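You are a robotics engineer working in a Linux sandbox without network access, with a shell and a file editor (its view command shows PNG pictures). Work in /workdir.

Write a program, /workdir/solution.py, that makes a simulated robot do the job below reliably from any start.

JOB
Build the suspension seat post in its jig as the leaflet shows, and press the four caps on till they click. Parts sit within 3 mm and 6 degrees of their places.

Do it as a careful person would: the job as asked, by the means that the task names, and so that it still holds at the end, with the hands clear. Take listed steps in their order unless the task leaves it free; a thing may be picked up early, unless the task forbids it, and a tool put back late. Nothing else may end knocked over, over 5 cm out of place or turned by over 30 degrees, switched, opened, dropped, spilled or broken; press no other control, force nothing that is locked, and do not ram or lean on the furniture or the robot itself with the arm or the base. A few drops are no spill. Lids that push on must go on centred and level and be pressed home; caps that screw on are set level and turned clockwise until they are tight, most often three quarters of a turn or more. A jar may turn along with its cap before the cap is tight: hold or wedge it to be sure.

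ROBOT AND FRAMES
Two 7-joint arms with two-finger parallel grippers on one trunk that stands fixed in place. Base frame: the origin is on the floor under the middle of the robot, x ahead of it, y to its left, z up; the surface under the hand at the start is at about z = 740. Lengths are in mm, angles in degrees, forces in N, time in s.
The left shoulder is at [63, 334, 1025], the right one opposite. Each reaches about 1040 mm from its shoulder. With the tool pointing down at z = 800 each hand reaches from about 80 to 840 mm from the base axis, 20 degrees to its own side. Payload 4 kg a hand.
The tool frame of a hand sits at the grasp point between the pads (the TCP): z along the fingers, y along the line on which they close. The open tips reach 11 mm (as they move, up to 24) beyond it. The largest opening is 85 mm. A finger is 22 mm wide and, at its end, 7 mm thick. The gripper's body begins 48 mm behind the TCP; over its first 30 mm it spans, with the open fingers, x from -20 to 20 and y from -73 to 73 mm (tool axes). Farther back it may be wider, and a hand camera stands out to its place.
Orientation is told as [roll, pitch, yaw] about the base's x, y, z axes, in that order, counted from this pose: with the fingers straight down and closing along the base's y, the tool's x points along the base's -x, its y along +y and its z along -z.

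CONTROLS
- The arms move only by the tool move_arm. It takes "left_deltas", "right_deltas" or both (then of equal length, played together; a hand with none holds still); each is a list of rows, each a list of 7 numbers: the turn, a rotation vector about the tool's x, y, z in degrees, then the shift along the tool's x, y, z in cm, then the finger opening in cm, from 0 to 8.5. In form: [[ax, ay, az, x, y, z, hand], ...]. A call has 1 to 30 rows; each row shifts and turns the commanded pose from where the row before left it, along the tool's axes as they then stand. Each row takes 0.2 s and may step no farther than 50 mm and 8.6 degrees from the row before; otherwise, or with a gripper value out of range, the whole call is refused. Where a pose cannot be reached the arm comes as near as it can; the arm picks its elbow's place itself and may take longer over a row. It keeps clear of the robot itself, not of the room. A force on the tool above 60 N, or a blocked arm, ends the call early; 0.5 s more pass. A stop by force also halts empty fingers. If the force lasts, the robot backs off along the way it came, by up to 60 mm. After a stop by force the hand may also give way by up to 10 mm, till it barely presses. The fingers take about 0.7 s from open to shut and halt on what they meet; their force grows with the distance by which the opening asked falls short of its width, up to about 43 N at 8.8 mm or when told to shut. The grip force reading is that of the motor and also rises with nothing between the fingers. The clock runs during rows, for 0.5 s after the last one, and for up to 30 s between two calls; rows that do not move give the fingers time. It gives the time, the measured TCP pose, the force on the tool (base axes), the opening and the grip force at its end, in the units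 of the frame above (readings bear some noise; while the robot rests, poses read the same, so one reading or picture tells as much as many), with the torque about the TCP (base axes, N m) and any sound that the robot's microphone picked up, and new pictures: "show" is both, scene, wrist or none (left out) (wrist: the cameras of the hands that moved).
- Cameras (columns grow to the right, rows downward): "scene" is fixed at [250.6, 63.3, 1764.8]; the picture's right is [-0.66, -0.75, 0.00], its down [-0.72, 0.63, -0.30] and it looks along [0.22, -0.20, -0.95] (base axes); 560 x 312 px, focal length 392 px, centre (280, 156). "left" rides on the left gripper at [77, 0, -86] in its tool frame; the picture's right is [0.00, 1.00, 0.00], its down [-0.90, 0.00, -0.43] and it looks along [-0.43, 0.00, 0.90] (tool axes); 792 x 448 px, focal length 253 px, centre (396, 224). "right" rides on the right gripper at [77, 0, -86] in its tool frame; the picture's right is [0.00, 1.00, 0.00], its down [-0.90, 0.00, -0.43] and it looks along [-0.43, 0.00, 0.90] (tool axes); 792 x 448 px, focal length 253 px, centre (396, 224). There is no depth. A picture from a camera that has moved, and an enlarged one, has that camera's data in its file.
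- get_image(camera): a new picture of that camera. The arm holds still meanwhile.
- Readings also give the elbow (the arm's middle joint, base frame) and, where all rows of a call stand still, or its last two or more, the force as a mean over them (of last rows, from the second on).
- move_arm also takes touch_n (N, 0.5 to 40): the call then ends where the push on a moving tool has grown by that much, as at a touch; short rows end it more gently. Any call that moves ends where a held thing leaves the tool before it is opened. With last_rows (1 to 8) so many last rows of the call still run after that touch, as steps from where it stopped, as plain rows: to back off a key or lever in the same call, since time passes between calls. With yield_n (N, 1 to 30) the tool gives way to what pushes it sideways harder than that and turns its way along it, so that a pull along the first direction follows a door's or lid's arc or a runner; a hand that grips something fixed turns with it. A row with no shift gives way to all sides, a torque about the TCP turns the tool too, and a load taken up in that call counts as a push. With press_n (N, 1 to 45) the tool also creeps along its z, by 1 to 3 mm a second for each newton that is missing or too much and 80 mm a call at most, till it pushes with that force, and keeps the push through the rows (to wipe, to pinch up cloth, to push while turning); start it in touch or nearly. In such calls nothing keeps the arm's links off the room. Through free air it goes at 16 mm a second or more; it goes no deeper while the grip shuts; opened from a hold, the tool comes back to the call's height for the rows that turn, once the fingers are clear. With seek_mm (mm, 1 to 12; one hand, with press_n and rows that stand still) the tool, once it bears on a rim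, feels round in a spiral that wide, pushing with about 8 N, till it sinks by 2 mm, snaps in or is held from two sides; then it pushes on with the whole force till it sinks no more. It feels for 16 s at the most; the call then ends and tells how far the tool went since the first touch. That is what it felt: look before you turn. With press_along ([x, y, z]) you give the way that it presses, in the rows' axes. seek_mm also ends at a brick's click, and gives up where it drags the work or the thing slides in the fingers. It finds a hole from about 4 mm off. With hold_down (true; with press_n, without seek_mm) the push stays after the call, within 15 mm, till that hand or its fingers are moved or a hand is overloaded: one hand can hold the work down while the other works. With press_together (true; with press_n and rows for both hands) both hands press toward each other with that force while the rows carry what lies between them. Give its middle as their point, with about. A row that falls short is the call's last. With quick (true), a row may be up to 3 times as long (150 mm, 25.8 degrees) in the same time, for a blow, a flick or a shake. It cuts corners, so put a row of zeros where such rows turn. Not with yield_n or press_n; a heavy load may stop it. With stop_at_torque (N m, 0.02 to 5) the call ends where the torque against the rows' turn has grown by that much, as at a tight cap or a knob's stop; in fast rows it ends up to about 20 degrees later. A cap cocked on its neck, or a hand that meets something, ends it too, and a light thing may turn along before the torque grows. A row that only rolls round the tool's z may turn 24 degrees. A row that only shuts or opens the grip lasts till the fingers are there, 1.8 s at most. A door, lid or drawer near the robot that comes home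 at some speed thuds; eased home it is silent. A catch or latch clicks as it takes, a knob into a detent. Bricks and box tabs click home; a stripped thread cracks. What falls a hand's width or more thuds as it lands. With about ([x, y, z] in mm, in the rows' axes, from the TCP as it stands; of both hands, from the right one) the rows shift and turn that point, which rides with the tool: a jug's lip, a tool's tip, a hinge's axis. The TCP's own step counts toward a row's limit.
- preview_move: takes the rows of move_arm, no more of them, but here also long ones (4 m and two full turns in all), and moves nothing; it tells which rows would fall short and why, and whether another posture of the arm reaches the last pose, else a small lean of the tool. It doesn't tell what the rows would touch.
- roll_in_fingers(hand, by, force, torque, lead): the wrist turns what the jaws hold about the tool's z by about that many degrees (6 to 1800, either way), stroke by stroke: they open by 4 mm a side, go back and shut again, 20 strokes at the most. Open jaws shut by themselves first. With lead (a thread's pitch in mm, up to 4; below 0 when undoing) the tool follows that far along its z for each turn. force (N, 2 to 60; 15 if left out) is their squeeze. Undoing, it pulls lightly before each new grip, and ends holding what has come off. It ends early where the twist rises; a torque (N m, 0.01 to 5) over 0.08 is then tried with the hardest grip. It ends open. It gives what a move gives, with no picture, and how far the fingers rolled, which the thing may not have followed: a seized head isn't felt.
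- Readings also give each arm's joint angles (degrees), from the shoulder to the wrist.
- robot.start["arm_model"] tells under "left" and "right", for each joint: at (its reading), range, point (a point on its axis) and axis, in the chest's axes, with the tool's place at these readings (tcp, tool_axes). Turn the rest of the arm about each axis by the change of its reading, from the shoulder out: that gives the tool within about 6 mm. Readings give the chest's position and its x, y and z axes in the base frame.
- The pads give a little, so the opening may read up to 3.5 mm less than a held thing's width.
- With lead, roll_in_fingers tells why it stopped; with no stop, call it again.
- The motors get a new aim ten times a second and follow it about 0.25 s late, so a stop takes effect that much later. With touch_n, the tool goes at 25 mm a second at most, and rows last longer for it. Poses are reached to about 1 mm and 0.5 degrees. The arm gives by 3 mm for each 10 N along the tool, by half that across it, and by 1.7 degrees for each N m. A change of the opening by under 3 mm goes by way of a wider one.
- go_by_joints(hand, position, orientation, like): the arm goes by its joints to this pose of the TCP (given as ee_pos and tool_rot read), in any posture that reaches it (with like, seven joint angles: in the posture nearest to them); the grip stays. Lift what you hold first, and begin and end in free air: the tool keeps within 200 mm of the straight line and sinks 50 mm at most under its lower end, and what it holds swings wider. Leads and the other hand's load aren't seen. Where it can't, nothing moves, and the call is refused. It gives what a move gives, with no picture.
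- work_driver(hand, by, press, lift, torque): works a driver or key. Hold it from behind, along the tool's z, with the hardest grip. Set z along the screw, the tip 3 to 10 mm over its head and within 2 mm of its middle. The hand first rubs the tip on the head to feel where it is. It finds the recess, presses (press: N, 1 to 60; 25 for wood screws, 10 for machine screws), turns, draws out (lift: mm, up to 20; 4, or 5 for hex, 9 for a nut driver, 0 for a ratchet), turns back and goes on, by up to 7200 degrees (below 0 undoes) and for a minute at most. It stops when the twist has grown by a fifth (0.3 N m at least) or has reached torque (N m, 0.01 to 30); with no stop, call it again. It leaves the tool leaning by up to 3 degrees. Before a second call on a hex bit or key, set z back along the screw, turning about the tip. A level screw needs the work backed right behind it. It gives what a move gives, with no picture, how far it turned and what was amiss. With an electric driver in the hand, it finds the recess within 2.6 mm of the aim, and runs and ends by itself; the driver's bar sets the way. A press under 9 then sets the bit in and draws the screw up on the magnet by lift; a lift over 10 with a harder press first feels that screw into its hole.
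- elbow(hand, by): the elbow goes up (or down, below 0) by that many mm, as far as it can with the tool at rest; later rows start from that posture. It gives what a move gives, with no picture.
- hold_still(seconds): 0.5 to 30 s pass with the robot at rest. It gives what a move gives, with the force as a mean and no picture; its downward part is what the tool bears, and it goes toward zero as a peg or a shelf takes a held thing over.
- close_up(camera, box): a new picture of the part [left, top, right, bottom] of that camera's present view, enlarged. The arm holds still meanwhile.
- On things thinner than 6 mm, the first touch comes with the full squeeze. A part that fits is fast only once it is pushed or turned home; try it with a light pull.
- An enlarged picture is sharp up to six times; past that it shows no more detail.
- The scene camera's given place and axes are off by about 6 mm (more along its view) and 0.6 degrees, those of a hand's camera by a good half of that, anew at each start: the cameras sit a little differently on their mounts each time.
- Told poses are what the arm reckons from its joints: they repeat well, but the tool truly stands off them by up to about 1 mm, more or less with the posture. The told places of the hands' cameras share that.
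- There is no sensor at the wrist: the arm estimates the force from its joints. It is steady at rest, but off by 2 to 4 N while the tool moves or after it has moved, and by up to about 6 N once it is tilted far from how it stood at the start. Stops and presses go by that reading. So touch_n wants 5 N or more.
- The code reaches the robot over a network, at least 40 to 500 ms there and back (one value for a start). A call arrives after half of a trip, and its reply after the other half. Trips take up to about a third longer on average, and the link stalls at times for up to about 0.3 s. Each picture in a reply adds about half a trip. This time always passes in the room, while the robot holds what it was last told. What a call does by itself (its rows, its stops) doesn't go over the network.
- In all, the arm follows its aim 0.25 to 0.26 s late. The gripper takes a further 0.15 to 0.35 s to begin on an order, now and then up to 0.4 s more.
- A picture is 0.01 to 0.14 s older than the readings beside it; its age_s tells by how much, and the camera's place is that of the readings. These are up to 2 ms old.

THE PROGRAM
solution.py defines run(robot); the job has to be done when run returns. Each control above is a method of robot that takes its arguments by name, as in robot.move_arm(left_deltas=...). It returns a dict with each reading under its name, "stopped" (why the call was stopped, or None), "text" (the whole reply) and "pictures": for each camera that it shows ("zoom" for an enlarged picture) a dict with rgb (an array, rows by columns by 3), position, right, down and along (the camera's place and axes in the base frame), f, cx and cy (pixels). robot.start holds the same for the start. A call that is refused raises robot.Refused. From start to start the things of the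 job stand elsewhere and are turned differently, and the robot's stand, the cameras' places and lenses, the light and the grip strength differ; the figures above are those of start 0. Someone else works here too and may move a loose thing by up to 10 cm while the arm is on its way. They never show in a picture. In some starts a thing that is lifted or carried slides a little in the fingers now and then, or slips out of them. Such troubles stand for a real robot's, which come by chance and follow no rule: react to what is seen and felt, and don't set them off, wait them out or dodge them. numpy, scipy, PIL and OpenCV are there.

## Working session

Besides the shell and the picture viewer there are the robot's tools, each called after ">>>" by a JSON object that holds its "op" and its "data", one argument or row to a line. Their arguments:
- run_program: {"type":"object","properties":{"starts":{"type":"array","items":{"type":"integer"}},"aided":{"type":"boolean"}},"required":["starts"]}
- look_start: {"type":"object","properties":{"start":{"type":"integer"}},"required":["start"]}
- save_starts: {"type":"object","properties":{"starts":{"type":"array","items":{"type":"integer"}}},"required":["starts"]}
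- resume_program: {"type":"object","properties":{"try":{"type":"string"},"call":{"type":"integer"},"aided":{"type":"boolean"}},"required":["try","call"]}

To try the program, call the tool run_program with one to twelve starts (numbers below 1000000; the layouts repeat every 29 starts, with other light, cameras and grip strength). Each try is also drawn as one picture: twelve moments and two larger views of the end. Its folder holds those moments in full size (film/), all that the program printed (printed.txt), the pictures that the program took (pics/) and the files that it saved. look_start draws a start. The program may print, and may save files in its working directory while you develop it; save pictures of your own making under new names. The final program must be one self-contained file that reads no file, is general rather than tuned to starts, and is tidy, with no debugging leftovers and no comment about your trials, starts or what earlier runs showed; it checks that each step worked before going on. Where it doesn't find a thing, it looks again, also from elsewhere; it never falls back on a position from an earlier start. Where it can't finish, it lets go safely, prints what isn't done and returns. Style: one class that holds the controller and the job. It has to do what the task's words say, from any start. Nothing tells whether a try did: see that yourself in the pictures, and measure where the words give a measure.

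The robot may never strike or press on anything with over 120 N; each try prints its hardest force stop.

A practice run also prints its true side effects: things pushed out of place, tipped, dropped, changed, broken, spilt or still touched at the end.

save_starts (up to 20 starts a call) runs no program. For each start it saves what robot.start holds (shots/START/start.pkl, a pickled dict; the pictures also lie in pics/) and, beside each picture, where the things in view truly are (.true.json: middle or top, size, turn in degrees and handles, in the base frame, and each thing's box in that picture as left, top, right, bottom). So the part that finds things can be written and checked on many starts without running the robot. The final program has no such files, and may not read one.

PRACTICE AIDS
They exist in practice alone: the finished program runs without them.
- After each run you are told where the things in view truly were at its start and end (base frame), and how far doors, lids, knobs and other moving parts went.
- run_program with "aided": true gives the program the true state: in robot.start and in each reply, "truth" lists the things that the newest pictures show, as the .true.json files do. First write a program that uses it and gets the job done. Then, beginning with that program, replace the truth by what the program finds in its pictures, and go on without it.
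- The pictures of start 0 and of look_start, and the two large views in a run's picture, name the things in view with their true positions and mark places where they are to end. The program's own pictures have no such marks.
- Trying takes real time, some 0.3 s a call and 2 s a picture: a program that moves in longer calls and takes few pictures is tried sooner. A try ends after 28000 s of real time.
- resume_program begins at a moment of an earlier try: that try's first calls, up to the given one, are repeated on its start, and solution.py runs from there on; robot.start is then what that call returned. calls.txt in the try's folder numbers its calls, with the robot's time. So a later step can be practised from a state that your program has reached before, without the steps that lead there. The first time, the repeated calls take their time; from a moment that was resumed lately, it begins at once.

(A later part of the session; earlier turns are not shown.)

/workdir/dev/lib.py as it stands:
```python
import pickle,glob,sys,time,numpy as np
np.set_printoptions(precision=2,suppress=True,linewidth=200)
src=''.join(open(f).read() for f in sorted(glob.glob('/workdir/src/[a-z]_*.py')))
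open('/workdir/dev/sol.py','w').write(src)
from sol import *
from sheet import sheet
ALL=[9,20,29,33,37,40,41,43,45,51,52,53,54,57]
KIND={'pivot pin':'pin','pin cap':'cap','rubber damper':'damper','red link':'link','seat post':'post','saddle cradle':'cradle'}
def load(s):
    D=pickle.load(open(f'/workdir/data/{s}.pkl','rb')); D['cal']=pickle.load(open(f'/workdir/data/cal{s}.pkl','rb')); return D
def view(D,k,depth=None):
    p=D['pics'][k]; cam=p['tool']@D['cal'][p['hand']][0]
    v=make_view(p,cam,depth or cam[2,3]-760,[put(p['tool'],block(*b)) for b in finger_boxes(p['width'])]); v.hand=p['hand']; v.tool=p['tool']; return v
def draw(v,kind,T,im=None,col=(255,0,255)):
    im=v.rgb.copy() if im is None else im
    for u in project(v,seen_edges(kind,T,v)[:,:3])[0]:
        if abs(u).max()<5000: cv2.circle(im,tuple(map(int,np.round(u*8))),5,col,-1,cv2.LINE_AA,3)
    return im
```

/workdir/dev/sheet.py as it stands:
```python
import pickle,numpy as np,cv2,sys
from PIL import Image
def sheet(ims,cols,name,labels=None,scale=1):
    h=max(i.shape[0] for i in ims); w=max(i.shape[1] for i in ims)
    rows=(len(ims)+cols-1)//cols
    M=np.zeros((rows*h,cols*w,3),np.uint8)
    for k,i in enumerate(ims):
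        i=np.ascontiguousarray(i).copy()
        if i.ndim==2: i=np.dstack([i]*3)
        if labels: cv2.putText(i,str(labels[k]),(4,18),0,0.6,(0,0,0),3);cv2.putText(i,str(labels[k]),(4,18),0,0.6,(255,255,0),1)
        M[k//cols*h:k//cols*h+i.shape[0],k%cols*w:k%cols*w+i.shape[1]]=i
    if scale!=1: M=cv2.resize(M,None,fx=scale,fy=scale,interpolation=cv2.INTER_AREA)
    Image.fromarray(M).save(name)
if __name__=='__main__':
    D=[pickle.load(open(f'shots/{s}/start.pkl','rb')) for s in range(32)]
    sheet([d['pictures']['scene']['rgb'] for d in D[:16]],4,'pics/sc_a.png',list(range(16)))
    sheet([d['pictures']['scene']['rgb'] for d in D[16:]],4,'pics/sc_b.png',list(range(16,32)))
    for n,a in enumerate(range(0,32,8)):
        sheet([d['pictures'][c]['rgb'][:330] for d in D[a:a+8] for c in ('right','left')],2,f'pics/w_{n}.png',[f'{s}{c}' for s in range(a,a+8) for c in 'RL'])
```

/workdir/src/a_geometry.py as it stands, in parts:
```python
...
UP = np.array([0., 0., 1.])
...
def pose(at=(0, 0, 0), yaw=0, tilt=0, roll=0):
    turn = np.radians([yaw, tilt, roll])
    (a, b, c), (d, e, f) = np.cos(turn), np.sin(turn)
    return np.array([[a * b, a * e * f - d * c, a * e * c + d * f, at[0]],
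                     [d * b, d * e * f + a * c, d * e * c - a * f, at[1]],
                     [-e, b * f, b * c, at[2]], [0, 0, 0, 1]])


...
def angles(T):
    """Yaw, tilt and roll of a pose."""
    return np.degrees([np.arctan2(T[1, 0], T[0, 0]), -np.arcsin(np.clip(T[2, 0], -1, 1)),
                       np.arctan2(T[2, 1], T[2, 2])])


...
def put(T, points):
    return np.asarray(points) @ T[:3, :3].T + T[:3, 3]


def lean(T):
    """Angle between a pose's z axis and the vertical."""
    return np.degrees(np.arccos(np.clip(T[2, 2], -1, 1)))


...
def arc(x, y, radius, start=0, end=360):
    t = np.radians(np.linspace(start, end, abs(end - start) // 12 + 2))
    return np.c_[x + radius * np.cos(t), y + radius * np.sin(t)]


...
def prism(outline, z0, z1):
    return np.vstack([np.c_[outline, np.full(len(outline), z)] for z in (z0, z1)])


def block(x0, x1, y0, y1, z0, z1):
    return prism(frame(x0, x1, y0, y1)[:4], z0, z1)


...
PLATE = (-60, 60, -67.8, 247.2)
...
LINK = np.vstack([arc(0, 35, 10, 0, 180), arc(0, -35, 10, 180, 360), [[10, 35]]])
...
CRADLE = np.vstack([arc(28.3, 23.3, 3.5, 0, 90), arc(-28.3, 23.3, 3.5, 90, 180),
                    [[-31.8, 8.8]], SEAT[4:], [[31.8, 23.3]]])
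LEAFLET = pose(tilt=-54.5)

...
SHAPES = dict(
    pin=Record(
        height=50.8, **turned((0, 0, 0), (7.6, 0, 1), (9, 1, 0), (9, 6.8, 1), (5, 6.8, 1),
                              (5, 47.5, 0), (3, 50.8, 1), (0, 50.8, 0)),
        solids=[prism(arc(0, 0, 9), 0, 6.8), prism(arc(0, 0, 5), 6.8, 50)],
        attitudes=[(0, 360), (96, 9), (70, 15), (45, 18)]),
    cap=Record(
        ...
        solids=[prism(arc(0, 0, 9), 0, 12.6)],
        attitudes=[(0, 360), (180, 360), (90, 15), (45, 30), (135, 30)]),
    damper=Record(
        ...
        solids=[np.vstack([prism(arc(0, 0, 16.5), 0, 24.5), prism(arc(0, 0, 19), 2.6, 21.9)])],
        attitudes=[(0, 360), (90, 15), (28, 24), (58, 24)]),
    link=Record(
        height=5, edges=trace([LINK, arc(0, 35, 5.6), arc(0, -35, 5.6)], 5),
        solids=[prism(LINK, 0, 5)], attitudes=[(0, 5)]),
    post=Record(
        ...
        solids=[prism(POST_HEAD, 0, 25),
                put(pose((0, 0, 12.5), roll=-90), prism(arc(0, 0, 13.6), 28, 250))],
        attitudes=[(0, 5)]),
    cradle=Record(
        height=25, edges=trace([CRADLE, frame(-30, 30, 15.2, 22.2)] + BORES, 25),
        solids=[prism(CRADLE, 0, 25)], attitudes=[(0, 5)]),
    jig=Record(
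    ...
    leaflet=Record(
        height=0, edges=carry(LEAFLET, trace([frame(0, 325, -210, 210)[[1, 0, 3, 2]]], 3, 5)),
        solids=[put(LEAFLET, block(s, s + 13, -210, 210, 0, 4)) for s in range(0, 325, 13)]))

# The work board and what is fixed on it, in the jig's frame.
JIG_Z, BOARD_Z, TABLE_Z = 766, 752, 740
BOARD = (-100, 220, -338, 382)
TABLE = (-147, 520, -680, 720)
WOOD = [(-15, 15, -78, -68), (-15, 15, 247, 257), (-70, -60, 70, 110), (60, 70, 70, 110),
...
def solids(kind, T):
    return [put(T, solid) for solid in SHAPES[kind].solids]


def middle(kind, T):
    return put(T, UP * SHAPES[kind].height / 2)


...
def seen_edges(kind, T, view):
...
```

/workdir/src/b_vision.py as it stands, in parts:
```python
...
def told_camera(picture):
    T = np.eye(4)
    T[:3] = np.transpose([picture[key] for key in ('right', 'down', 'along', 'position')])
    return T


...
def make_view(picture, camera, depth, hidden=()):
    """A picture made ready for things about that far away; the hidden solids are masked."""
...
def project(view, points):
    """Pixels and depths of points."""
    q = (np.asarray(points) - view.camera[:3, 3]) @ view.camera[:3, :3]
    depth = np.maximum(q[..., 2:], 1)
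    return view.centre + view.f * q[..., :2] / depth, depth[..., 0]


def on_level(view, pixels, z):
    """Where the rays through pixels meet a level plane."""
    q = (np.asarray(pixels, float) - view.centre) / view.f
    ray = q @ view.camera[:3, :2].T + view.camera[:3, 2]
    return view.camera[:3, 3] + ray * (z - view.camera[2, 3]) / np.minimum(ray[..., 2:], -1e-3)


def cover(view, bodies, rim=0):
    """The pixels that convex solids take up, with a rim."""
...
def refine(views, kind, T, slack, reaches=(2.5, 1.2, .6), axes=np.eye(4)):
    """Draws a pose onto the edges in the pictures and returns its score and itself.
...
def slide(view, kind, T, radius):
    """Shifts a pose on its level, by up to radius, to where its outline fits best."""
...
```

View /workdir/start0/pics/000_scene.png

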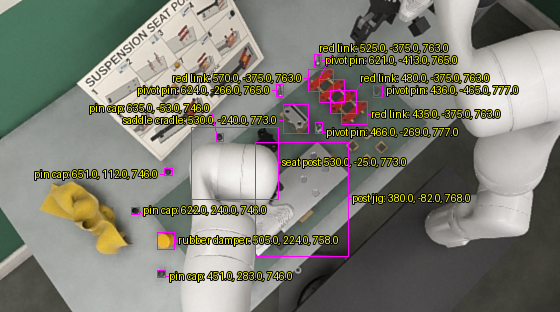

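```bash
cd /workdir && cat tab.py && python tab.py | head -150 | cut -c1-260
```

```text
import json,glob,pickle,sys
for s in range(32):
    T={}
    for c in ['scene','left','right']:
        try: j=json.load(open(f'shots/{s}/pics/000_{c}.true.json'))
        except Exception as e: continue
        for t in j['things']:
            T[(t['name'],tuple(t['centre']))]=t
    d=pickle.load(open(f'shots/{s}/start.pkl','rb'))
    sc=d['pictures']['scene']
    print('== start',s,'L',d['left_ee_pos'],'R',d['right_ee_pos'],'chest',d['chest position'],'cam',sc['position'],sc['f'],sc['rgb'].shape,d['pictures']['left']['f'],d['pictures']['right']['f'])
    by={}
    for (n,c),t in sorted(T.items()):
        by.setdefault(n,[]).append('(%d,%d,%d y%d t%d)'%(*c,t['yaw'],t['tilt']))
    print('  ',' | '.join(n+' '+' '.join(v) for n,v in by.items()))
== start 0 L [375.3, 27.7, 1000.8] R [487.7, -417.2, 1045.1] chest [-0.0, -0.1, 1024.7] cam [ 250.6   63.3 1764.8] 392.1 (312, 560, 3) 253.3 253.3
   pin cap (451,283,746 y173 t0) (622,240,746 y-2 t180) (635,-53,746 y-110 t0) (651,112,746 y-87 t0) | pivot pin (436,-465,777 y46 t0) (466,-269,777 y50 t0) (621,-413,765 y-112 t0) (624,-266,765 y65 t0) | post jig (380,-82,768 y-90 t0) | red link (435,-375,763
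== start 1 L [504.4, 201.7, 1045.9] R [466.3, -279.1, 1068.6] chest [-0.1, 0.0, 1024.8] cam [  34.9  835.6 1394.8] 373.5 (312, 560, 3) 253.3 253.3
   pin cap (293,114,758 y-24 t0) (319,508,746 y-140 t0) (406,450,758 y108 t0) (586,406,758 y25 t0) | pivot pin (295,-129,777 y81 t0) (348,-132,777 y67 t0) (363,-211,777 y-121 t0) (487,57,777 y-176 t0) | post jig (380,168,768 y-90 t0) | red link (435,-125,763 y
== start 2 L [532.7, 106.8, 1022.2] R [472.6, -269.5, 1020.0] chest [-0.1, -0.0, 1024.7] cam [ 175.4   80.3 1772.9] 383.0 (312, 560, 3) 253.3 253.3
   pin cap (329,393,746 y98 t0) (423,305,758 y-24 t0) (434,371,746 y32 t0) (532,269,758 y-178 t0) | pivot pin (231,-260,777 y-82 t0) (393,-350,777 y-155 t0) (416,-41,777 y-74 t0) (547,-191,777 y-167 t0) | post leaflet (716,83,873 y-80 t0) | red link (385,-275,
== start 3 L [508.3, 191.9, 999.8] R [483.0, -249.1, 998.4] chest [-0.1, 0.1, 1024.7] cam [ 296.6  -10.3 1773. ] 348.3 (312, 560, 3) 253.3 253.3
   pin cap (333,54,758 y121 t0) (408,353,758 y-112 t0) (576,449,746 y-69 t0) (639,194,758 y-92 t0) | pivot pin (447,-87,777 y-55 t0) (516,-263,777 y-4 t0) (519,58,777 y113 t0) (676,-27,765 y-107 t0) | post jig (430,118,768 y-90 t0) | red link (485,-175,763 y-9
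== start 4 L [411.6, 204.8, 1095.3] R [419.5, -188.6, 1069.4] chest [-0.1, 0.0, 1024.7] cam [ 221.5  144.9 1794.5] 320.7 (312, 560, 3) 253.3 253.3
   pin cap (296,280,758 y-153 t0) (302,410,749 y19 t90) (435,317,758 y-7 t0) (446,377,746 y130 t0) | pivot pin (234,153,745 y-145 t102) (318,-265,777 y-35 t0) (495,-150,777 y-49 t0) (622,-192,765 y95 t0) | post jig (380,68,768 y-90 t0) | red link (435,-225,763
== start 5 L [495.1, 224.0, 1046.5] R [495.4, -223.6, 1025.4] chest [-0.0, 0.0, 1024.8] cam [ 270.1  774.7 1460.4] 337.0 (312, 560, 3) 253.3 253.3
   pin cap (513,187,758 y-16 t0) (683,297,746 y163 t180) (699,214,746 y154 t0) (715,348,746 y106 t0) | pivot pin (336,-23,777 y-83 t0) (369,-64,777 y-109 t0) (407,-223,777 y-151 t0) (671,49,765 y51 t0) | post jig (430,118,768 y-90 t0) | red link (485,-175,763 
== start 6 L [508.0, 192.6, 1031.0] R [494.0, -225.6, 1038.7] chest [0.1, -0.1, 1024.8] cam [ 303.2  122.8 1838.7] 378.6 (312, 560, 3) 253.3 253.3
   pin cap (334,355,758 y-113 t0) (343,302,758 y13 t0) (452,389,758 y-147 t0) (541,504,746 y51 t0) | pivot pin (339,156,777 y57 t0) (354,-208,777 y106 t0) (424,-269,777 y140 t0) (494,-86,777 y-61 t0) | post jig (430,118,768 y-90 t0) | red link (485,-175,763 y-
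== start 7 L [542.9, 26.7, 1096.9] R [490.0, -435.9, 1030.6] chest [-0.1, -0.2, 1025.0] cam [ 132.4    9.5 1780.9] 344.2 (312, 560, 3) 253.3 253.3
   pin cap (343,313,746 y-141 t0) (365,237,758 y66 t0) (382,283,746 y-89 t0) (538,299,746 y-145 t180) | pivot pin (332,-344,777 y177 t0) (347,-414,777 y147 t0) (493,-419,777 y112 t0) (568,-372,765 y105 t0) | post leaflet (734,-23,873 y-90 t0) | red link (385,-
== start 8 L [543.6, -0.0, 1086.6] R [401.7, -483.6, 1063.8] chest [-0.2, -0.0, 1024.9] cam [   7.9 -124.7 1770.3] 428.6 (312, 560, 3) 253.3 253.3
   pin cap (246,-66,758 y-108 t0) (416,12,758 y131 t0) (521,299,746 y-95 t180) (534,206,758 y-90 t0) | pivot pin (231,-307,777 y-121 t0) (316,-369,777 y-115 t0) (521,-253,777 y-73 t0) (598,-193,747 y-84 t96) | post leaflet (721,-86,873 y-90 t0) | red link (385
== start 9 L [375.8, 7.4, 1000.4] R [444.4, -448.3, 1089.6] chest [-0.1, -0.0, 1024.8] cam [ 159.9 -799.3 1355. ] 428.6 (312, 560, 3) 253.3 253.3
   pin cap (287,20,758 y-52 t0) (287,351,758 y-170 t0) (463,344,758 y84 t0) (638,162,746 y-95 t0) | pivot pin (297,-282,777 y73 t0) (352,-304,777 y138 t0) (357,-233,777 y-82 t0) (596,-261,761 y117 t57) | post jig (380,68,768 y-90 t0) | red link (435,-225,763 y
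== start 10 L [532.8, 107.6, 1012.2] R [485.8, -363.3, 1081.3] chest [-0.1, -0.1, 1024.9] cam [ 298.1  682.2 1512.5] 302.2 (312, 560, 3) 253.3 253.3
   pin cap (272,393,746 y-128 t0) (281,217,758 y-96 t0) (476,345,746 y158 t0) (531,357,746 y-26 t0) | pivot pin (318,-165,777 y22 t0) (430,-170,777 y-118 t0) (563,-191,777 y-56 t0) (609,-80,765 y61 t0) | post jig (380,18,768 y-90 t0) | red link (435,-275,763 y
== start 11 L [452.6, 80.5, 1070.7] R [514.3, -358.3, 996.2] chest [-0.1, 0.1, 1024.9] cam [ 256.6  -97.3 1804.6] 416.7 (312, 560, 3) 253.3 253.3
   pin cap (340,319,749 y100 t89) (607,336,758 y5 t0) (731,0,746 y-135 t0) (753,290,749 y-89 t90) | pivot pin (390,40,777 y-84 t0) (405,-294,777 y-159 t0) (514,-131,777 y-53 t0) (721,-241,765 y33 t0) | post jig (480,68,768 y-90 t0) | red link (535,-225,763 y-9
== start 12 L [375.2, 20.2, 1056.5] R [493.0, -436.2, 1084.7] chest [-0.1, 0.1, 1024.9] cam [ 402.2  761.  1403.2] 317.0 (312, 560, 3) 253.3 253.3
   pin cap (200,16,746 y-56 t180) (322,385,746 y74 t0) (544,246,758 y-25 t0) (563,170,746 y-102 t0) | pivot pin (238,-103,777 y-160 t0) (404,-361,777 y30 t0) (529,-373,777 y162 t0) (537,-196,777 y124 t0) | post jig (330,18,768 y-90 t0) | red link (385,-275,763
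== start 13 L [375.4, -24.3, 1010.9] R [422.3, -488.6, 1098.1] chest [-0.1, 0.2, 1024.7] cam [ 231.1 -176.5 1785.4] 342.2 (312, 560, 3) 253.3 253.3
   pin cap (327,224,746 y88 t0) (406,278,746 y76 t0) (452,261,746 y-82 t0) (673,94,746 y-20 t180) | pivot pin (348,-159,777 y-2 t0) (416,-449,777 y-3 t0) (449,-413,777 y-77 t0) (504,-448,777 y-42 t0) | post jig (430,-82,768 y-90 t0) | red link (485,-375,763 y-
== start 14 L [514.2, 173.6, 994.3] R [495.2, -224.5, 1022.5] chest [0.0, 0.0, 1024.8] cam [ 117.7  130.2 1864.5] 375.1 (312, 560, 3) 253.3 253.3
   pin cap (232,316,758 y134 t0) (241,131,758 y-29 t0) (322,472,746 y-135 t0) (543,319,758 y98 t0) | pivot pin (220,-110,765 y93 t0) (282,-240,777 y-91 t0) (538,10,777 y-8 t0) (594,-260,747 y93 t96) | post leaflet (737,108,873 y-81 t0) | red link (385,-175,763
== start 15 L [521.2, 152.5, 996.8] R [485.9, -243.3, 1044.9] chest [-0.1, -0.0, 1024.7] cam [  11.4  -48.6 2017.3] 428.6 (312, 560, 3) 253.3 253.3
   pin cap (336,117,758 y159 t0) (339,197,758 y114 t0) (417,297,758 y-27 t0) (686,-12,746 y-54 t180) | pivot pin (395,-309,777 y107 t0) (519,-161,777 y39 t0) (662,-148,765 y-19 t0) (664,-96,765 y161 t0) | post jig (430,18,768 y-90 t0) | red link (485,-275,763 
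== start 16 L [452.2, 83.7, 1047.7] R [451.3, -302.9, 1070.6] chest [-0.1, -0.1, 1024.6] cam [  76.4   41.5 1762.8] 369.6 (312, 560, 3) 253.3 253.3
   pin cap (294,422,746 y43 t0) (379,331,758 y-27 t0) (488,424,746 y-32 t0) (635,295,746 y53 t0) | pivot pin (293,-201,777 y123 t0) (299,-254,777 y94 t0) (519,-317,777 y168 t0) (637,8,747 y86 t96) | post jig (380,68,768 y-90 t0) | red link (435,-225,763 y-90 t
== start 17 L [532.8, 107.0, 1025.3] R [514.4, -356.9, 1028.5] chest [0.0, 0.2, 1024.8] cam [ 219.8  -24.2 1752.8] 344.1 (312, 560, 3) 253.3 253.3
   pin cap (297,89,758 y178 t0) (341,161,758 y-33 t0) (349,298,746 y-81 t0) (560,221,758 y-70 t0) | pivot pin (283,-86,777 y-65 t0) (464,-70,777 y159 t0) (467,-211,777 y-111 t0) (590,-244,777 y-10 t0) | post jig (380,-32,768 y-90 t0) | red link (435,-325,763 y
== start 18 L [515.0, 172.1, 1021.1] R [491.7, -231.1, 990.4] chest [-0.2, 0.1, 1024.8] cam [ 247.8  356.8 1760.9] 378.9 (312, 560, 3) 253.3 253.3
   pin cap (403,415,758 y-98 t0) (639,262,746 y-68 t180) (673,407,746 y-165 t0) | pivot pin (282,-185,777 y64 t0) (382,-177,777 y-125 t0) (569,-222,777 y160 t0) (649,-159,765 y20 t0) | post jig (380,168,768 y-90 t0) | post work board (440,100,750 y-90 t0) | re
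== start 19 L [542.1, 36.2, 1080.0] R [459.5, -426.4, 1073.3] chest [0.1, -0.1, 1024.7] cam [  73.1  181.3 2087.8] 428.6 (312, 560, 3) 253.3 253.3
   pin cap (292,100,758 y-133 t0) (406,309,758 y-17 t0) (630,198,746 y-176 t0) | pivot pin (324,-335,777 y-134 t0) (455,-348,777 y-153 t0) (542,-90,777 y175 t0) (598,-141,777 y-164 t0) | post jig (380,18,768 y-90 t0) | post leaflet (803,15,873 y-94 t0) | post 
== start 20 L [428.0, 168.1, 1080.9] R [472.4, -269.4, 1016.9] chest [-0.0, -0.0, 1024.7] cam [ 147.5    8.1 1772.7] 384.0 (312, 560, 3) 253.3 253.3
   pin cap (393,274,746 y73 t180) (422,338,746 y142 t180) (530,214,758 y60 t0) (787,256,746 y7 t0) | pivot pin (434,36,777 y67 t0) (617,-169,777 y-64 t0) (617,92,777 y20 t0) (741,-345,777 y-146 t0) | post work board (590,-50,750 y-90 t0) | red link (585,-275,7
== start 21 L [508.1, 192.5, 998.9] R [492.5, -229.1, 1066.1] chest [0.1, -0.1, 1024.8] cam [ 134.2  -48.6 1760.2] 403.8 (312, 560, 3) 253.3 253.3
   pin cap (270,339,746 y125 t180) (274,201,758 y-157 t0) (334,373,746 y163 t0) (378,211,758 y-78 t0) | pivot pin (246,-356,777 y-38 t0) (283,-234,777 y-17 t0) (481,-89,777 y105 t0) (548,-186,777 y99 t0) | post jig (330,18,768 y-90 t0) | red link (385,-275,763
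== start 22 L [451.0, 89.6, 1089.4] R [523.2, -432.0, 1055.8] chest [0.0, -0.1, 1024.8] cam [ 224.1  -49.3 1763.2] 352.2 (312, 560, 3) 253.3 253.3
   pin cap (337,-42,746 y142 t180) (390,84,758 y130 t0) (439,341,746 y55 t0) (755,130,746 y-126 t0) | pivot pin (456,-287,777 y-9 t0) (537,-247,777 y9 t0) (593,-140,777 y-3 t0) (741,-338,765 y78 t0) | post jig (480,-32,768 y-90 t0) | red link (535,-325,763 y-9
== start 23 L [530.6, 116.1, 1029.0] R [489.9, -235.2, 993.0] chest [0.2, 0.1, 1024.9] cam [ 192.4  -62.  1763.3] 426.6 (312, 560, 3) 253.3 253.3
   pin cap (239,125,758 y133 t0) (325,211,758 y-97 t0) (384,332,746 y144 t0) (455,133,758 y25 t0) | pivot pin (246,-301,777 y-57 t0) (546,-167,777 y-95 t0) (547,-75,777 y97 t0) (579,-256,765 y27 t0) | post leaflet (727,-2,873 y-97 t0) | red link (385,-275,763 
== start 24 L [542.7, -20.6, 1059.1] R [469.2, -559.3, 1029.1] chest [0.1, 0.0, 1024.6] cam [ -32.4   17.9 1788.7] 428.6 (312, 560, 3) 253.3 253.3
   pin cap (246,-24,758 y-151 t0) (354,244,758 y52 t0) (481,295,746 y-14 t180) (592,162,746 y-73 t180) | pivot pin (242,-175,777 y2 t0) (330,-378,777 y97 t0) (574,-304,765 y-169 t0) (574,-188,765 y89 t0) | post leaflet (715,-38,873 y-85 t0) | red link (385,-32
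== start 25 L [517.2, 163.8, 996.5] R [504.3, -202.7, 1016.3] chest [0.0, -0.0, 1024.6] cam [  11.5  860.1 1126.4] 428.6 (312, 560, 3) 253.3 253.3
   pin cap (318,257,758 y28 t0) (321,327,758 y-45 t0) (536,370,746 y-97 t0) (638,226,746 y-68 t180) | pivot pin (253,-106,747 y-74 t96) (355,-255,777 y-118 t0) (576,-138,777 y-102 t0) (642,-22,747 y85 t96) | post jig (380,68,768 y-90 t0) | red link (435,-225,7
== start 26 L [521.3, 153.1, 1018.3] R [503.5, -373.7, 991.1] chest [-0.2, 0.1, 1025.0] cam [  64.7  745.1 1390.6] 397.6 (312, 560, 3) 253.3 253.3
   pin cap (422,354,758 y161 t0) (455,408,746 y-128 t0) (514,53,758 y166 t0) (692,302,746 y-102 t180) | pivot pin (401,-311,777 y161 t0) (446,-308,777 y54 t0) (463,-135,777 y94 t0) (647,-106,777 y110 t0) | post jig (430,68,768 y-90 t0) | red link (485,-225,763
== start 27 L [434.6, 150.8, 1080.0] R [482.2, -250.3, 1067.3] chest [-0.2, -0.1, 1024.9] cam [  60.2    6.2 1767.4] 428.2 (312, 560, 3) 253.3 253.3
   pin cap (366,344,758 y155 t0) (373,426,746 y118 t0) (526,350,758 y-147 t0) (636,288,746 y-18 t0) | pivot pin (315,-155,777 y127 t0) (376,-248,777 y68 t0) (574,-39,777 y175 t0) (648,-272,765 y10 t0) | post jig (380,68,768 y-90 t0) | red link (435,-225,763 y-
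== start 28 L [507.8, 193.2, 993.4] R [470.8, -271.8, 1012.2] chest [-0.2, -0.2, 1024.8] cam [ 219.8   11.2 1819. ] 330.2 (312, 560, 3) 253.3 253.3
   pin cap (403,437,746 y-86 t0) (406,393,758 y10 t0) (500,403,758 y-81 t0) | pivot pin (375,-241,777 y30 t0) (535,-106,777 y107 t0) (542,-275,777 y-103 t0) (663,-179,765 y-143 t0) | post jig (430,118,768 y-90 t0) | post work board (490,50,750 y-90 t0) | red l
== start 29 L [458.2, 38.6, 1002.1] R [519.6, -429.7, 1034.2] chest [-0.1, 0.1, 1024.8] cam [  24.  -684.4 1419.1] 414.8 (312, 560, 3) 253.3 253.3
   pin cap (451,283,746 y173 t0) (622,240,746 y-2 t180) (635,-53,746 y-110 t0) (651,112,746 y-87 t0) | pivot pin (436,-465,777 y46 t0) (466,-269,777 y50 t0) (621,-413,765 y-112 t0) (624,-266,765 y65 t0) | post jig (380,-82,768 y-90 t0) | red link (435,-375,763
== start 30 L [431.9, 157.5, 1083.9] R [421.2, -185.1, 1069.8] chest [-0.1, -0.1, 1024.6] cam [ 370.4 -590.7 1528.2] 402.6 (312, 560, 3) 253.3 253.3
   pin cap (293,114,758 y-24 t0) (319,508,746 y-140 t0) (406,450,758 y108 t0) (586,406,758 y25 t0) | pivot pin (295,-129,777 y81 t0) (348,-132,777 y67 t0) (363,-211,777 y-121 t0) (487,57,777 y-176 t0) | post jig (380,168,768 y-90 t0) | red link (435,-125,763 y
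== start 31 L [521.0, 153.9, 1024.8] R [414.7, -198.3, 1075.2] chest [0.0, 0.0, 1024.6] cam [ 123.5  108.4 1757.2] 384.7 (312, 560, 3) 253.3 253.3
   pin cap (329,393,746 y98 t0) (423,305,758 y-24 t0) (434,371,746 y32 t0) (532,269,758 y-178 t0) | pivot pin (231,-260,777 y-82 t0) (393,-350,777 y-155 t0) (416,-41,777 y-74 t0) (547,-191,777 y-167 t0) | post leaflet (716,83,873 y-80 t0) | red link (385,-275,
```

```bash
cd /workdir/dev && sed -i 's/LEAFLET = pose(tilt=-54.5)/LEAFLET = pose(tilt=-60)/; s/frame(0, 325, -210, 210)/frame(0, 305, -210, 210)/; s/for s in range(0, 325, 13)/for s in range(0, 305, 13)/' ../src/a_geometry.py && cat > q1.py <<'E'
from lib import *
D=load(54)
print({k:v['rgb'].shape for k,v in D['pics'].items()})
sheet([D['pics'][k]['rgb'] for k in ('tileleft0','tileleft1','tileright0','tileright1')],2,'../pics/q.png')
E
python q1.py
```

```text
{'tileleft0': (448, 792, 3), 'wideleft': (448, 792, 3), 'tileleft1': (448, 792, 3), 'tileright0': (448, 792, 3), 'wideright': (448, 792, 3), 'tileright1': (448, 792, 3), 'scene': (312, 560, 3), 'calright0': (448, 792, 3), 'calright1': (448, 792, 3), 'calright2': (448, 792, 3), 'calright3': (448, 792, 3), 'lookright0': (448, 792, 3), 'lookright0b': (448, 792, 3), 'lookright1': (448, 792, 3), 'lookright2': (448, 792, 3), 'lookright2b': (448, 792, 3), 'lookright3': (448, 792, 3), 'lookright4': (448, 792, 3), 'lookright5': (448, 792, 3), 'calleft0': (448, 792, 3), 'calleft1': (448, 792, 3), 'calleft2': (448, 792, 3), 'calleft3': (448, 792, 3), 'lookleft0': (448, 792, 3), 'lookleft1': (448, 792, 3), 'lookleft2': (448, 792, 3), 'lookleft3': (448, 792, 3), 'lookleft4': (448, 792, 3), 'lookleft5': (448, 792, 3)}
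```

View /workdir/pics/q.png

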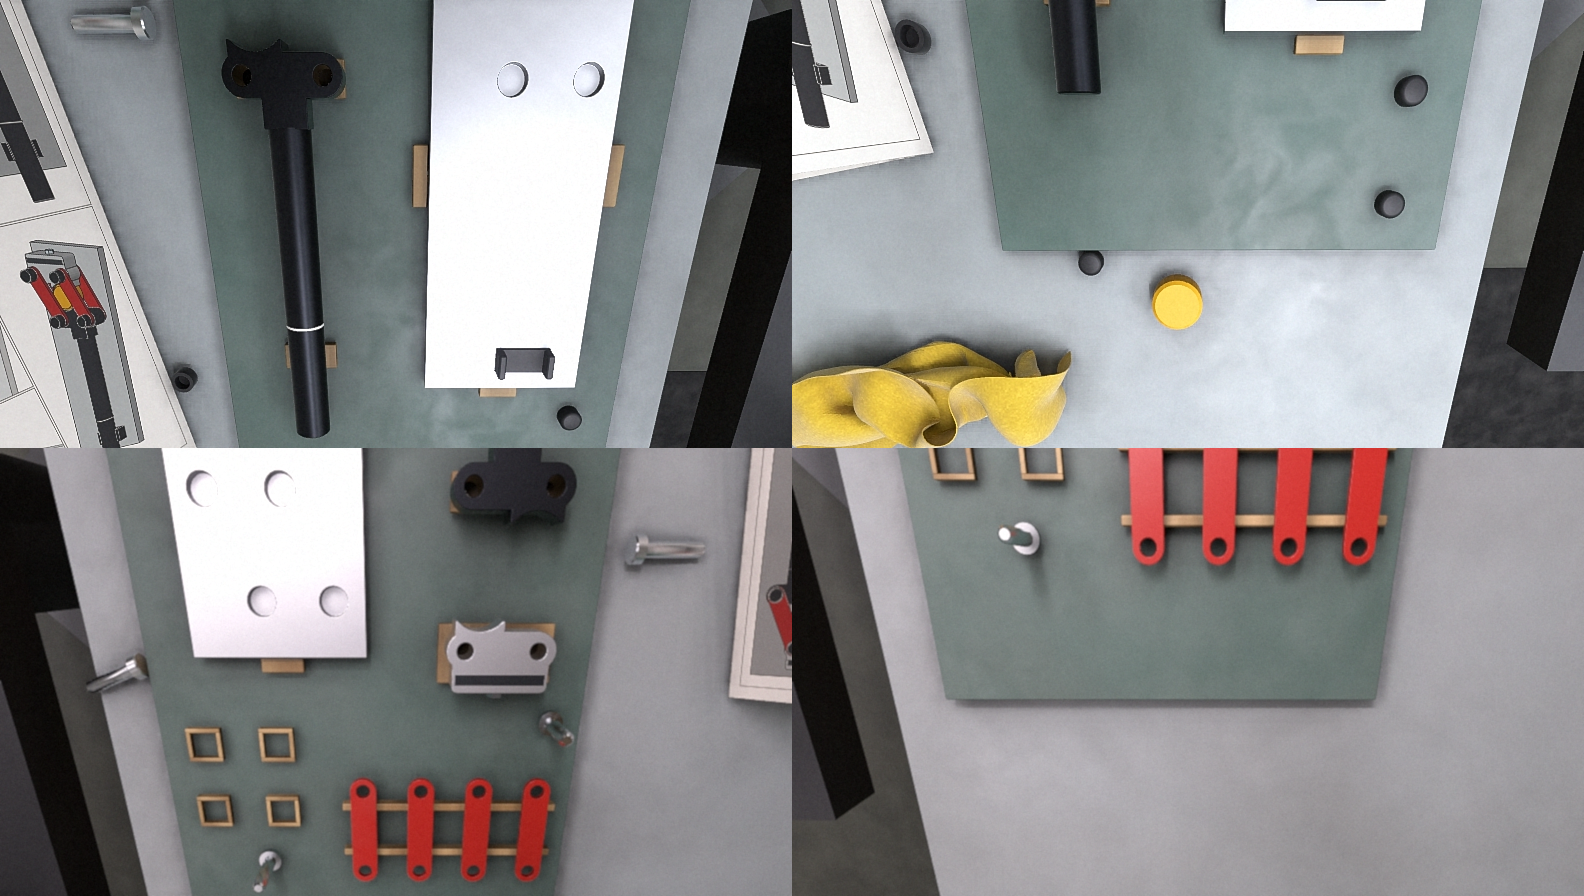

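```bash
cd /workdir && cat > src/c_search.py <<'E'


# ---------------------------------------------------------------- the ground

CELL, CORNER, CELLS = 2., np.array([-200., -900.]), np.array([700, 900])


def height_map(bodies, under=None):
    """The height of the top of convex solids at each place, over the table or another map."""
    heights = np.full(CELLS[::-1], TABLE_Z, np.float32) if under is None else under.copy()
    above = heights.copy()
    for body in sorted(bodies, key=lambda body: body[:, 2].max()):
        hull = cv2.convexHull(np.int32((body[:, :2] - CORNER) / CELL * 8 + .5))
        cv2.fillConvexPoly(above, hull, float(body[:, 2].max()), shift=3)
    return np.maximum(heights, above)


def height_at(heights, points):
    at = np.clip((points[..., :2] - CORNER) / CELL + .5, 0, CELLS - 1).astype(int)
    return heights[at[..., 1], at[..., 0]]


def widen(heights, by):
    size = 2 * round(abs(by) / CELL) + 1
    disc = cv2.getStructuringElement(cv2.MORPH_ELLIPSE, (size, size))
    return (cv2.dilate if by > 0 else cv2.erode)(heights, disc)


def settle(view, kind, T, ground):
    """Moves a pose along its line of sight until the thing rests on the ground."""
    ray = middle(kind, T) - view.camera[:3, 3]
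    shifts = np.arange(-70, 70, .5)[:, None] * ray / -ray[2]
    points = np.vstack(solids(kind, T)) + shifts[:, None]
    sunk = np.mean(points[..., 2] < height_at(ground, points), 1) > .03
    return pose(shifts[max(np.argmax(sunk) - 1, 0)]) @ T


# ---------------------------------------------------------------- finding things

def find_board(views):
    """The jig's rough pose, from the green of the board and the red of the links on it."""
    x, y = np.meshgrid(np.arange(-100, 1100, 8.), np.arange(-900, 900, 8.))
    points = np.dstack([x, y, np.full(x.shape, BOARD_Z)])
    green, red = np.zeros((2, *x.shape), np.float32)
    for view in views:
        pixels = np.float32(project(view, points)[0])
        r, g, b = np.moveaxis(np.log(cv2.blur(view.rgb, (3, 3)) + 8.), 2, 0)
        tint = g - (r + b) / 2
        tint = np.clip((tint - np.percentile(tint, 30)) / .08, 0, 1)
        green = np.maximum(green, cv2.remap(np.float32(tint), pixels, None, cv2.INTER_LINEAR))
        red = np.maximum(red, cv2.remap(np.float32(view.red), pixels, None, cv2.INTER_LINEAR))
    best = -np.inf, None
    for yaw in range(0, 360, 3):
        masks = np.zeros((2, 131, 131), np.float32)
        wider = np.add(BOARD, [-40, 40, -40, 40])
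        for layer, box, value in ((0, wider, -1), (0, BOARD, 1), (0, PLATE, -1), (1, RACK, 2)):
            corners = put(pose(yaw=yaw), block(*box, 0, 0))[:4, :2]
            cv2.fillConvexPoly(masks[layer], np.int32(corners + 65 * 8), value, shift=3)
        total = sum(cv2.filter2D(image, -1, mask, borderType=cv2.BORDER_CONSTANT)
                    for image, mask in zip((green, red), masks))
        _, top, _, (column, row) = cv2.minMaxLoc(total)
        if top > best[0]:
            best = top, pose((x[row, column], y[row, column], JIG_Z), yaw)
    return best[0] / 3000, best[1]


def odd_pixels(view, depth):
    """Where a picture differs from its surroundings."""
    scale = min(1., depth / view.f / 1.2)
    small = cv2.resize(view.rgb, None, fx=scale, fy=scale, interpolation=cv2.INTER_AREA)
    change = np.sqrt(cv2.blur(small, (2, 2)) + 4.) - np.sqrt(cv2.medianBlur(small, 61) + 4.)
    return cv2.resize(np.uint8(abs(change).max(2) > .9), tuple(view.size)) > 0


def best_fits(view, kind, at, radius, ground):
    """The poses that fit a thing near a point best, in all its attitudes; the likeliest first."""
    shape, trials = SHAPES[kind], []
    around = height_at(ground, at + prism(arc(0, 0, shape.span), 0, 0))
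    level = np.ptp(np.r_[around, height_at(ground, at)]) < 3
    for tilt, step in shape.attitudes + ([] if level else shape.leanings):
        poses = []
        for yaw in range(0, 180 if kind == 'link' and not tilt else 360, step):
            T = pose(at, yaw, tilt) @ pose(-UP * shape.height / 2)
            poses.append(slide(view, kind, T if poses else settle(view, kind, T, ground), radius))
            if len(poses) == 1:
                at = middle(kind, settle(view, kind, T, ground))
        trials += sorted(poses, key=lambda trial: -trial[0])[:2]
    fits = []
    for rough, T in trials:
        if rough > max(.3, .7 * max(trial[0] for trial in trials)):
            loose = .5 if level or lean(T) % 180 < 1 and kind in ROUND else 8
            spin = 6 if lean(T) % 180 > 1 or kind not in ROUND else .01
            axes = pose(yaw=angles(T)[0])
            T = refine([view], kind, settle(view, kind, T, ground), (4, 4, .3, loose, loose, spin),
                       (2.5, 1.2), axes)[1]
            fits.append(refine([view], kind, settle(view, kind, T, ground),
                               (2, 2, .5, loose, loose, spin), (1.2, .6), axes))
    return sorted(fits, key=lambda fit: -evidence([view], kind, fit))


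def evidence(views, kind, fit):
    """A fit's worth beside others of the same thing: each edge counts for or against it."""
    return (fit[0] - .4) * sum(len(seen_edges(kind, fit[1], view)) for view in views)


def search(view, kinds, ground, area, known):
    """Finds things of those kinds within an area, apart from the solids known."""
    depth = norm(on_level(view, view.centre, BOARD_Z) - view.camera[:3, 3])
    free = cover(view, [area]) & ~cover(view, known, round(2 * view.f / depth)) & ~view.blind
    odd = odd_pixels(view, depth) & view.grey
    found = []
    for kind in kinds:
        span = SHAPES[kind].span
        mask = {'link': view.red, 'damper': view.yellow}.get(kind, odd) & free
        size = int(span * view.f / depth) | 1
        mass = cv2.blur(np.float32(mask), (size, size))
        for _ in range(25):
            _, top, _, seed = cv2.minMaxLoc(mass * mask)
            if top < (.1 if kind == 'pin' else .25):
                break
            cv2.circle(mass, seed, size, 0, -1)
            at = on_level(view, seed, height_at(ground, on_level(view, seed, BOARD_Z)) + 8)
            for score, T in best_fits(view, kind, at, span + 5, ground)[:1]:
                body = cover(view, solids(kind, T))
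                if score > LIKELY and free[body].sum() > .5 * body.sum():
                    found.append(Record(kind=kind, pose=T, score=score))
                    free &= ~cover(view, solids(kind, T), round(2 * view.f / depth))
                    mask &= free
    return found
E
python - <<'E'
import re
p='/workdir/src/a_geometry.py'; s=open(p).read()
s=s.replace("attitudes=[(0, 360), (96, 9), (70, 15), (45, 18)]),","span=26, attitudes=[(0, 360), (96, 9)], leanings=[(110, 12), (78, 12), (57, 15), (22, 24)]),")
s=s.replace("attitudes=[(0, 360), (180, 360), (90, 15), (45, 30), (135, 30)]),","span=12, attitudes=[(0, 360), (180, 360), (90, 15)], leanings=[(45, 30), (135, 30)]),")
s=s.replace("attitudes=[(0, 360), (90, 15), (28, 24), (58, 24)]),","span=22, attitudes=[(0, 360), (90, 15)], leanings=[(25, 24), (58, 24)]),")
s=s.replace("solids=[prism(LINK, 0, 5)], attitudes=[(0, 5)]),","solids=[prism(LINK, 0, 5)], span=32, attitudes=[(0, 4)], leanings=[]),")
s=s.replace("28, 250))],\n        attitudes=[(0, 5)]),","28, 250))],\n        span=36, attitudes=[(0, 4)], leanings=[]),")
s=s.replace("solids=[prism(CRADLE, 0, 25)], attitudes=[(0, 5)]),","solids=[prism(CRADLE, 0, 25)], span=34, attitudes=[(0, 5)], leanings=[]),")
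s=s.replace("TABLE = (-147","RACK = (40, 205, -248, -158)\nTABLE = (-147")
s=s.replace("# The work board and","ROUND = ('pin', 'cap', 'damper')\nLIKELY = .42\n\n# The work board and")
open(p,'w').write(s)
E
cd dev && cat > q2.py <<'E'
from lib import *
for s in range(32):
    d=pickle.load(open(f'/workdir/shots/{s}/start.pkl','rb'))
    t=time.time()
    vs=[make_view(p,told_camera(p),400) for p in d['pictures'].values()]
    sc,T=find_board(vs)
    import json
    c=None
    for cam in ('scene','left','right'):
        try:
            for th in json.load(open(f'/workdir/shots/{s}/pics/000_{cam}.true.json'))['things']:
                if th['name']=='saddle cradle': c=np.array(th['centre'])-[150,-67.8,0]
        except Exception: pass
    print(s,'%.2f'%sc,None if c is None else (T[:2,3]-c[:2]).round(),angles(T)[0].round(),'%.1f'%(time.time()-t),end=' | ')
E
python q2.py
```

```text
0 0.95 [ 0. -8.] 0.0 1.1 | 1 1.00 [  0. -10.] 0.0 0.9 | 2 0.95 [  2. -12.] 0.0 0.9 | 3 0.88 [-2.  0.] 0.0 1.1 | 4 0.95 [-8. -6.] 0.0 1.1 | 5 0.97 [-2. -8.] 0.0 1.1 | 6 0.93 [-2. -8.] 0.0 1.0 | 7 0.91 [ -6. -10.] 0.0 0.9 | 8 0.95 [ 2. -2.] 0.0 0.9 | 9 0.94 [ 0. -6.] 0.0 1.3 | 10 0.93 [ 0. -4.] 0.0 1.4 | 11 0.93 [4. 2.] 0.0 1.1 | 12 0.98 [-6. -4.] 0.0 0.8 | 13 0.95 [-10.  -8.] 0.0 0.8 | 14 0.94 [10.  8.] 0.0 0.9 | 15 0.95 [ 6. -4.] 0.0 0.8 | 16 0.88 [0. 2.] 0.0 0.8 | 17 0.95 [ 16. -10.] 0.0 0.9 | 18 0.90 [ 8. -2.] 0.0 0.9 | 19 0.87 [ 0. -4.] 0.0 0.9 | 20 0.94 [ 2. -5.] 0.0 1.0 | 21 0.91 [ -6. -20.] 0.0 1.1 | 22 0.94 [ 4. -2.] 0.0 0.9 | 23 0.90 [-14.  -4.] 0.0 1.1 | 24 0.96 [10. -2.] 0.0 1.1 | 25 0.92 [ 0. -6.] 0.0 1.0 | 26 0.91 [-2. -6.] 0.0 0.9 | 27 0.94 [ 0. -6.] 0.0 0.9 | 28 0.90 [-2. -8.] 0.0 0.9 | 29 0.93 [0. 0.] 0.0 0.9 | 30 0.94 [ 0. -2.] 0.0 0.9 | 31 0.92 [-6. -4.] 0.0 1.2 | 
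```

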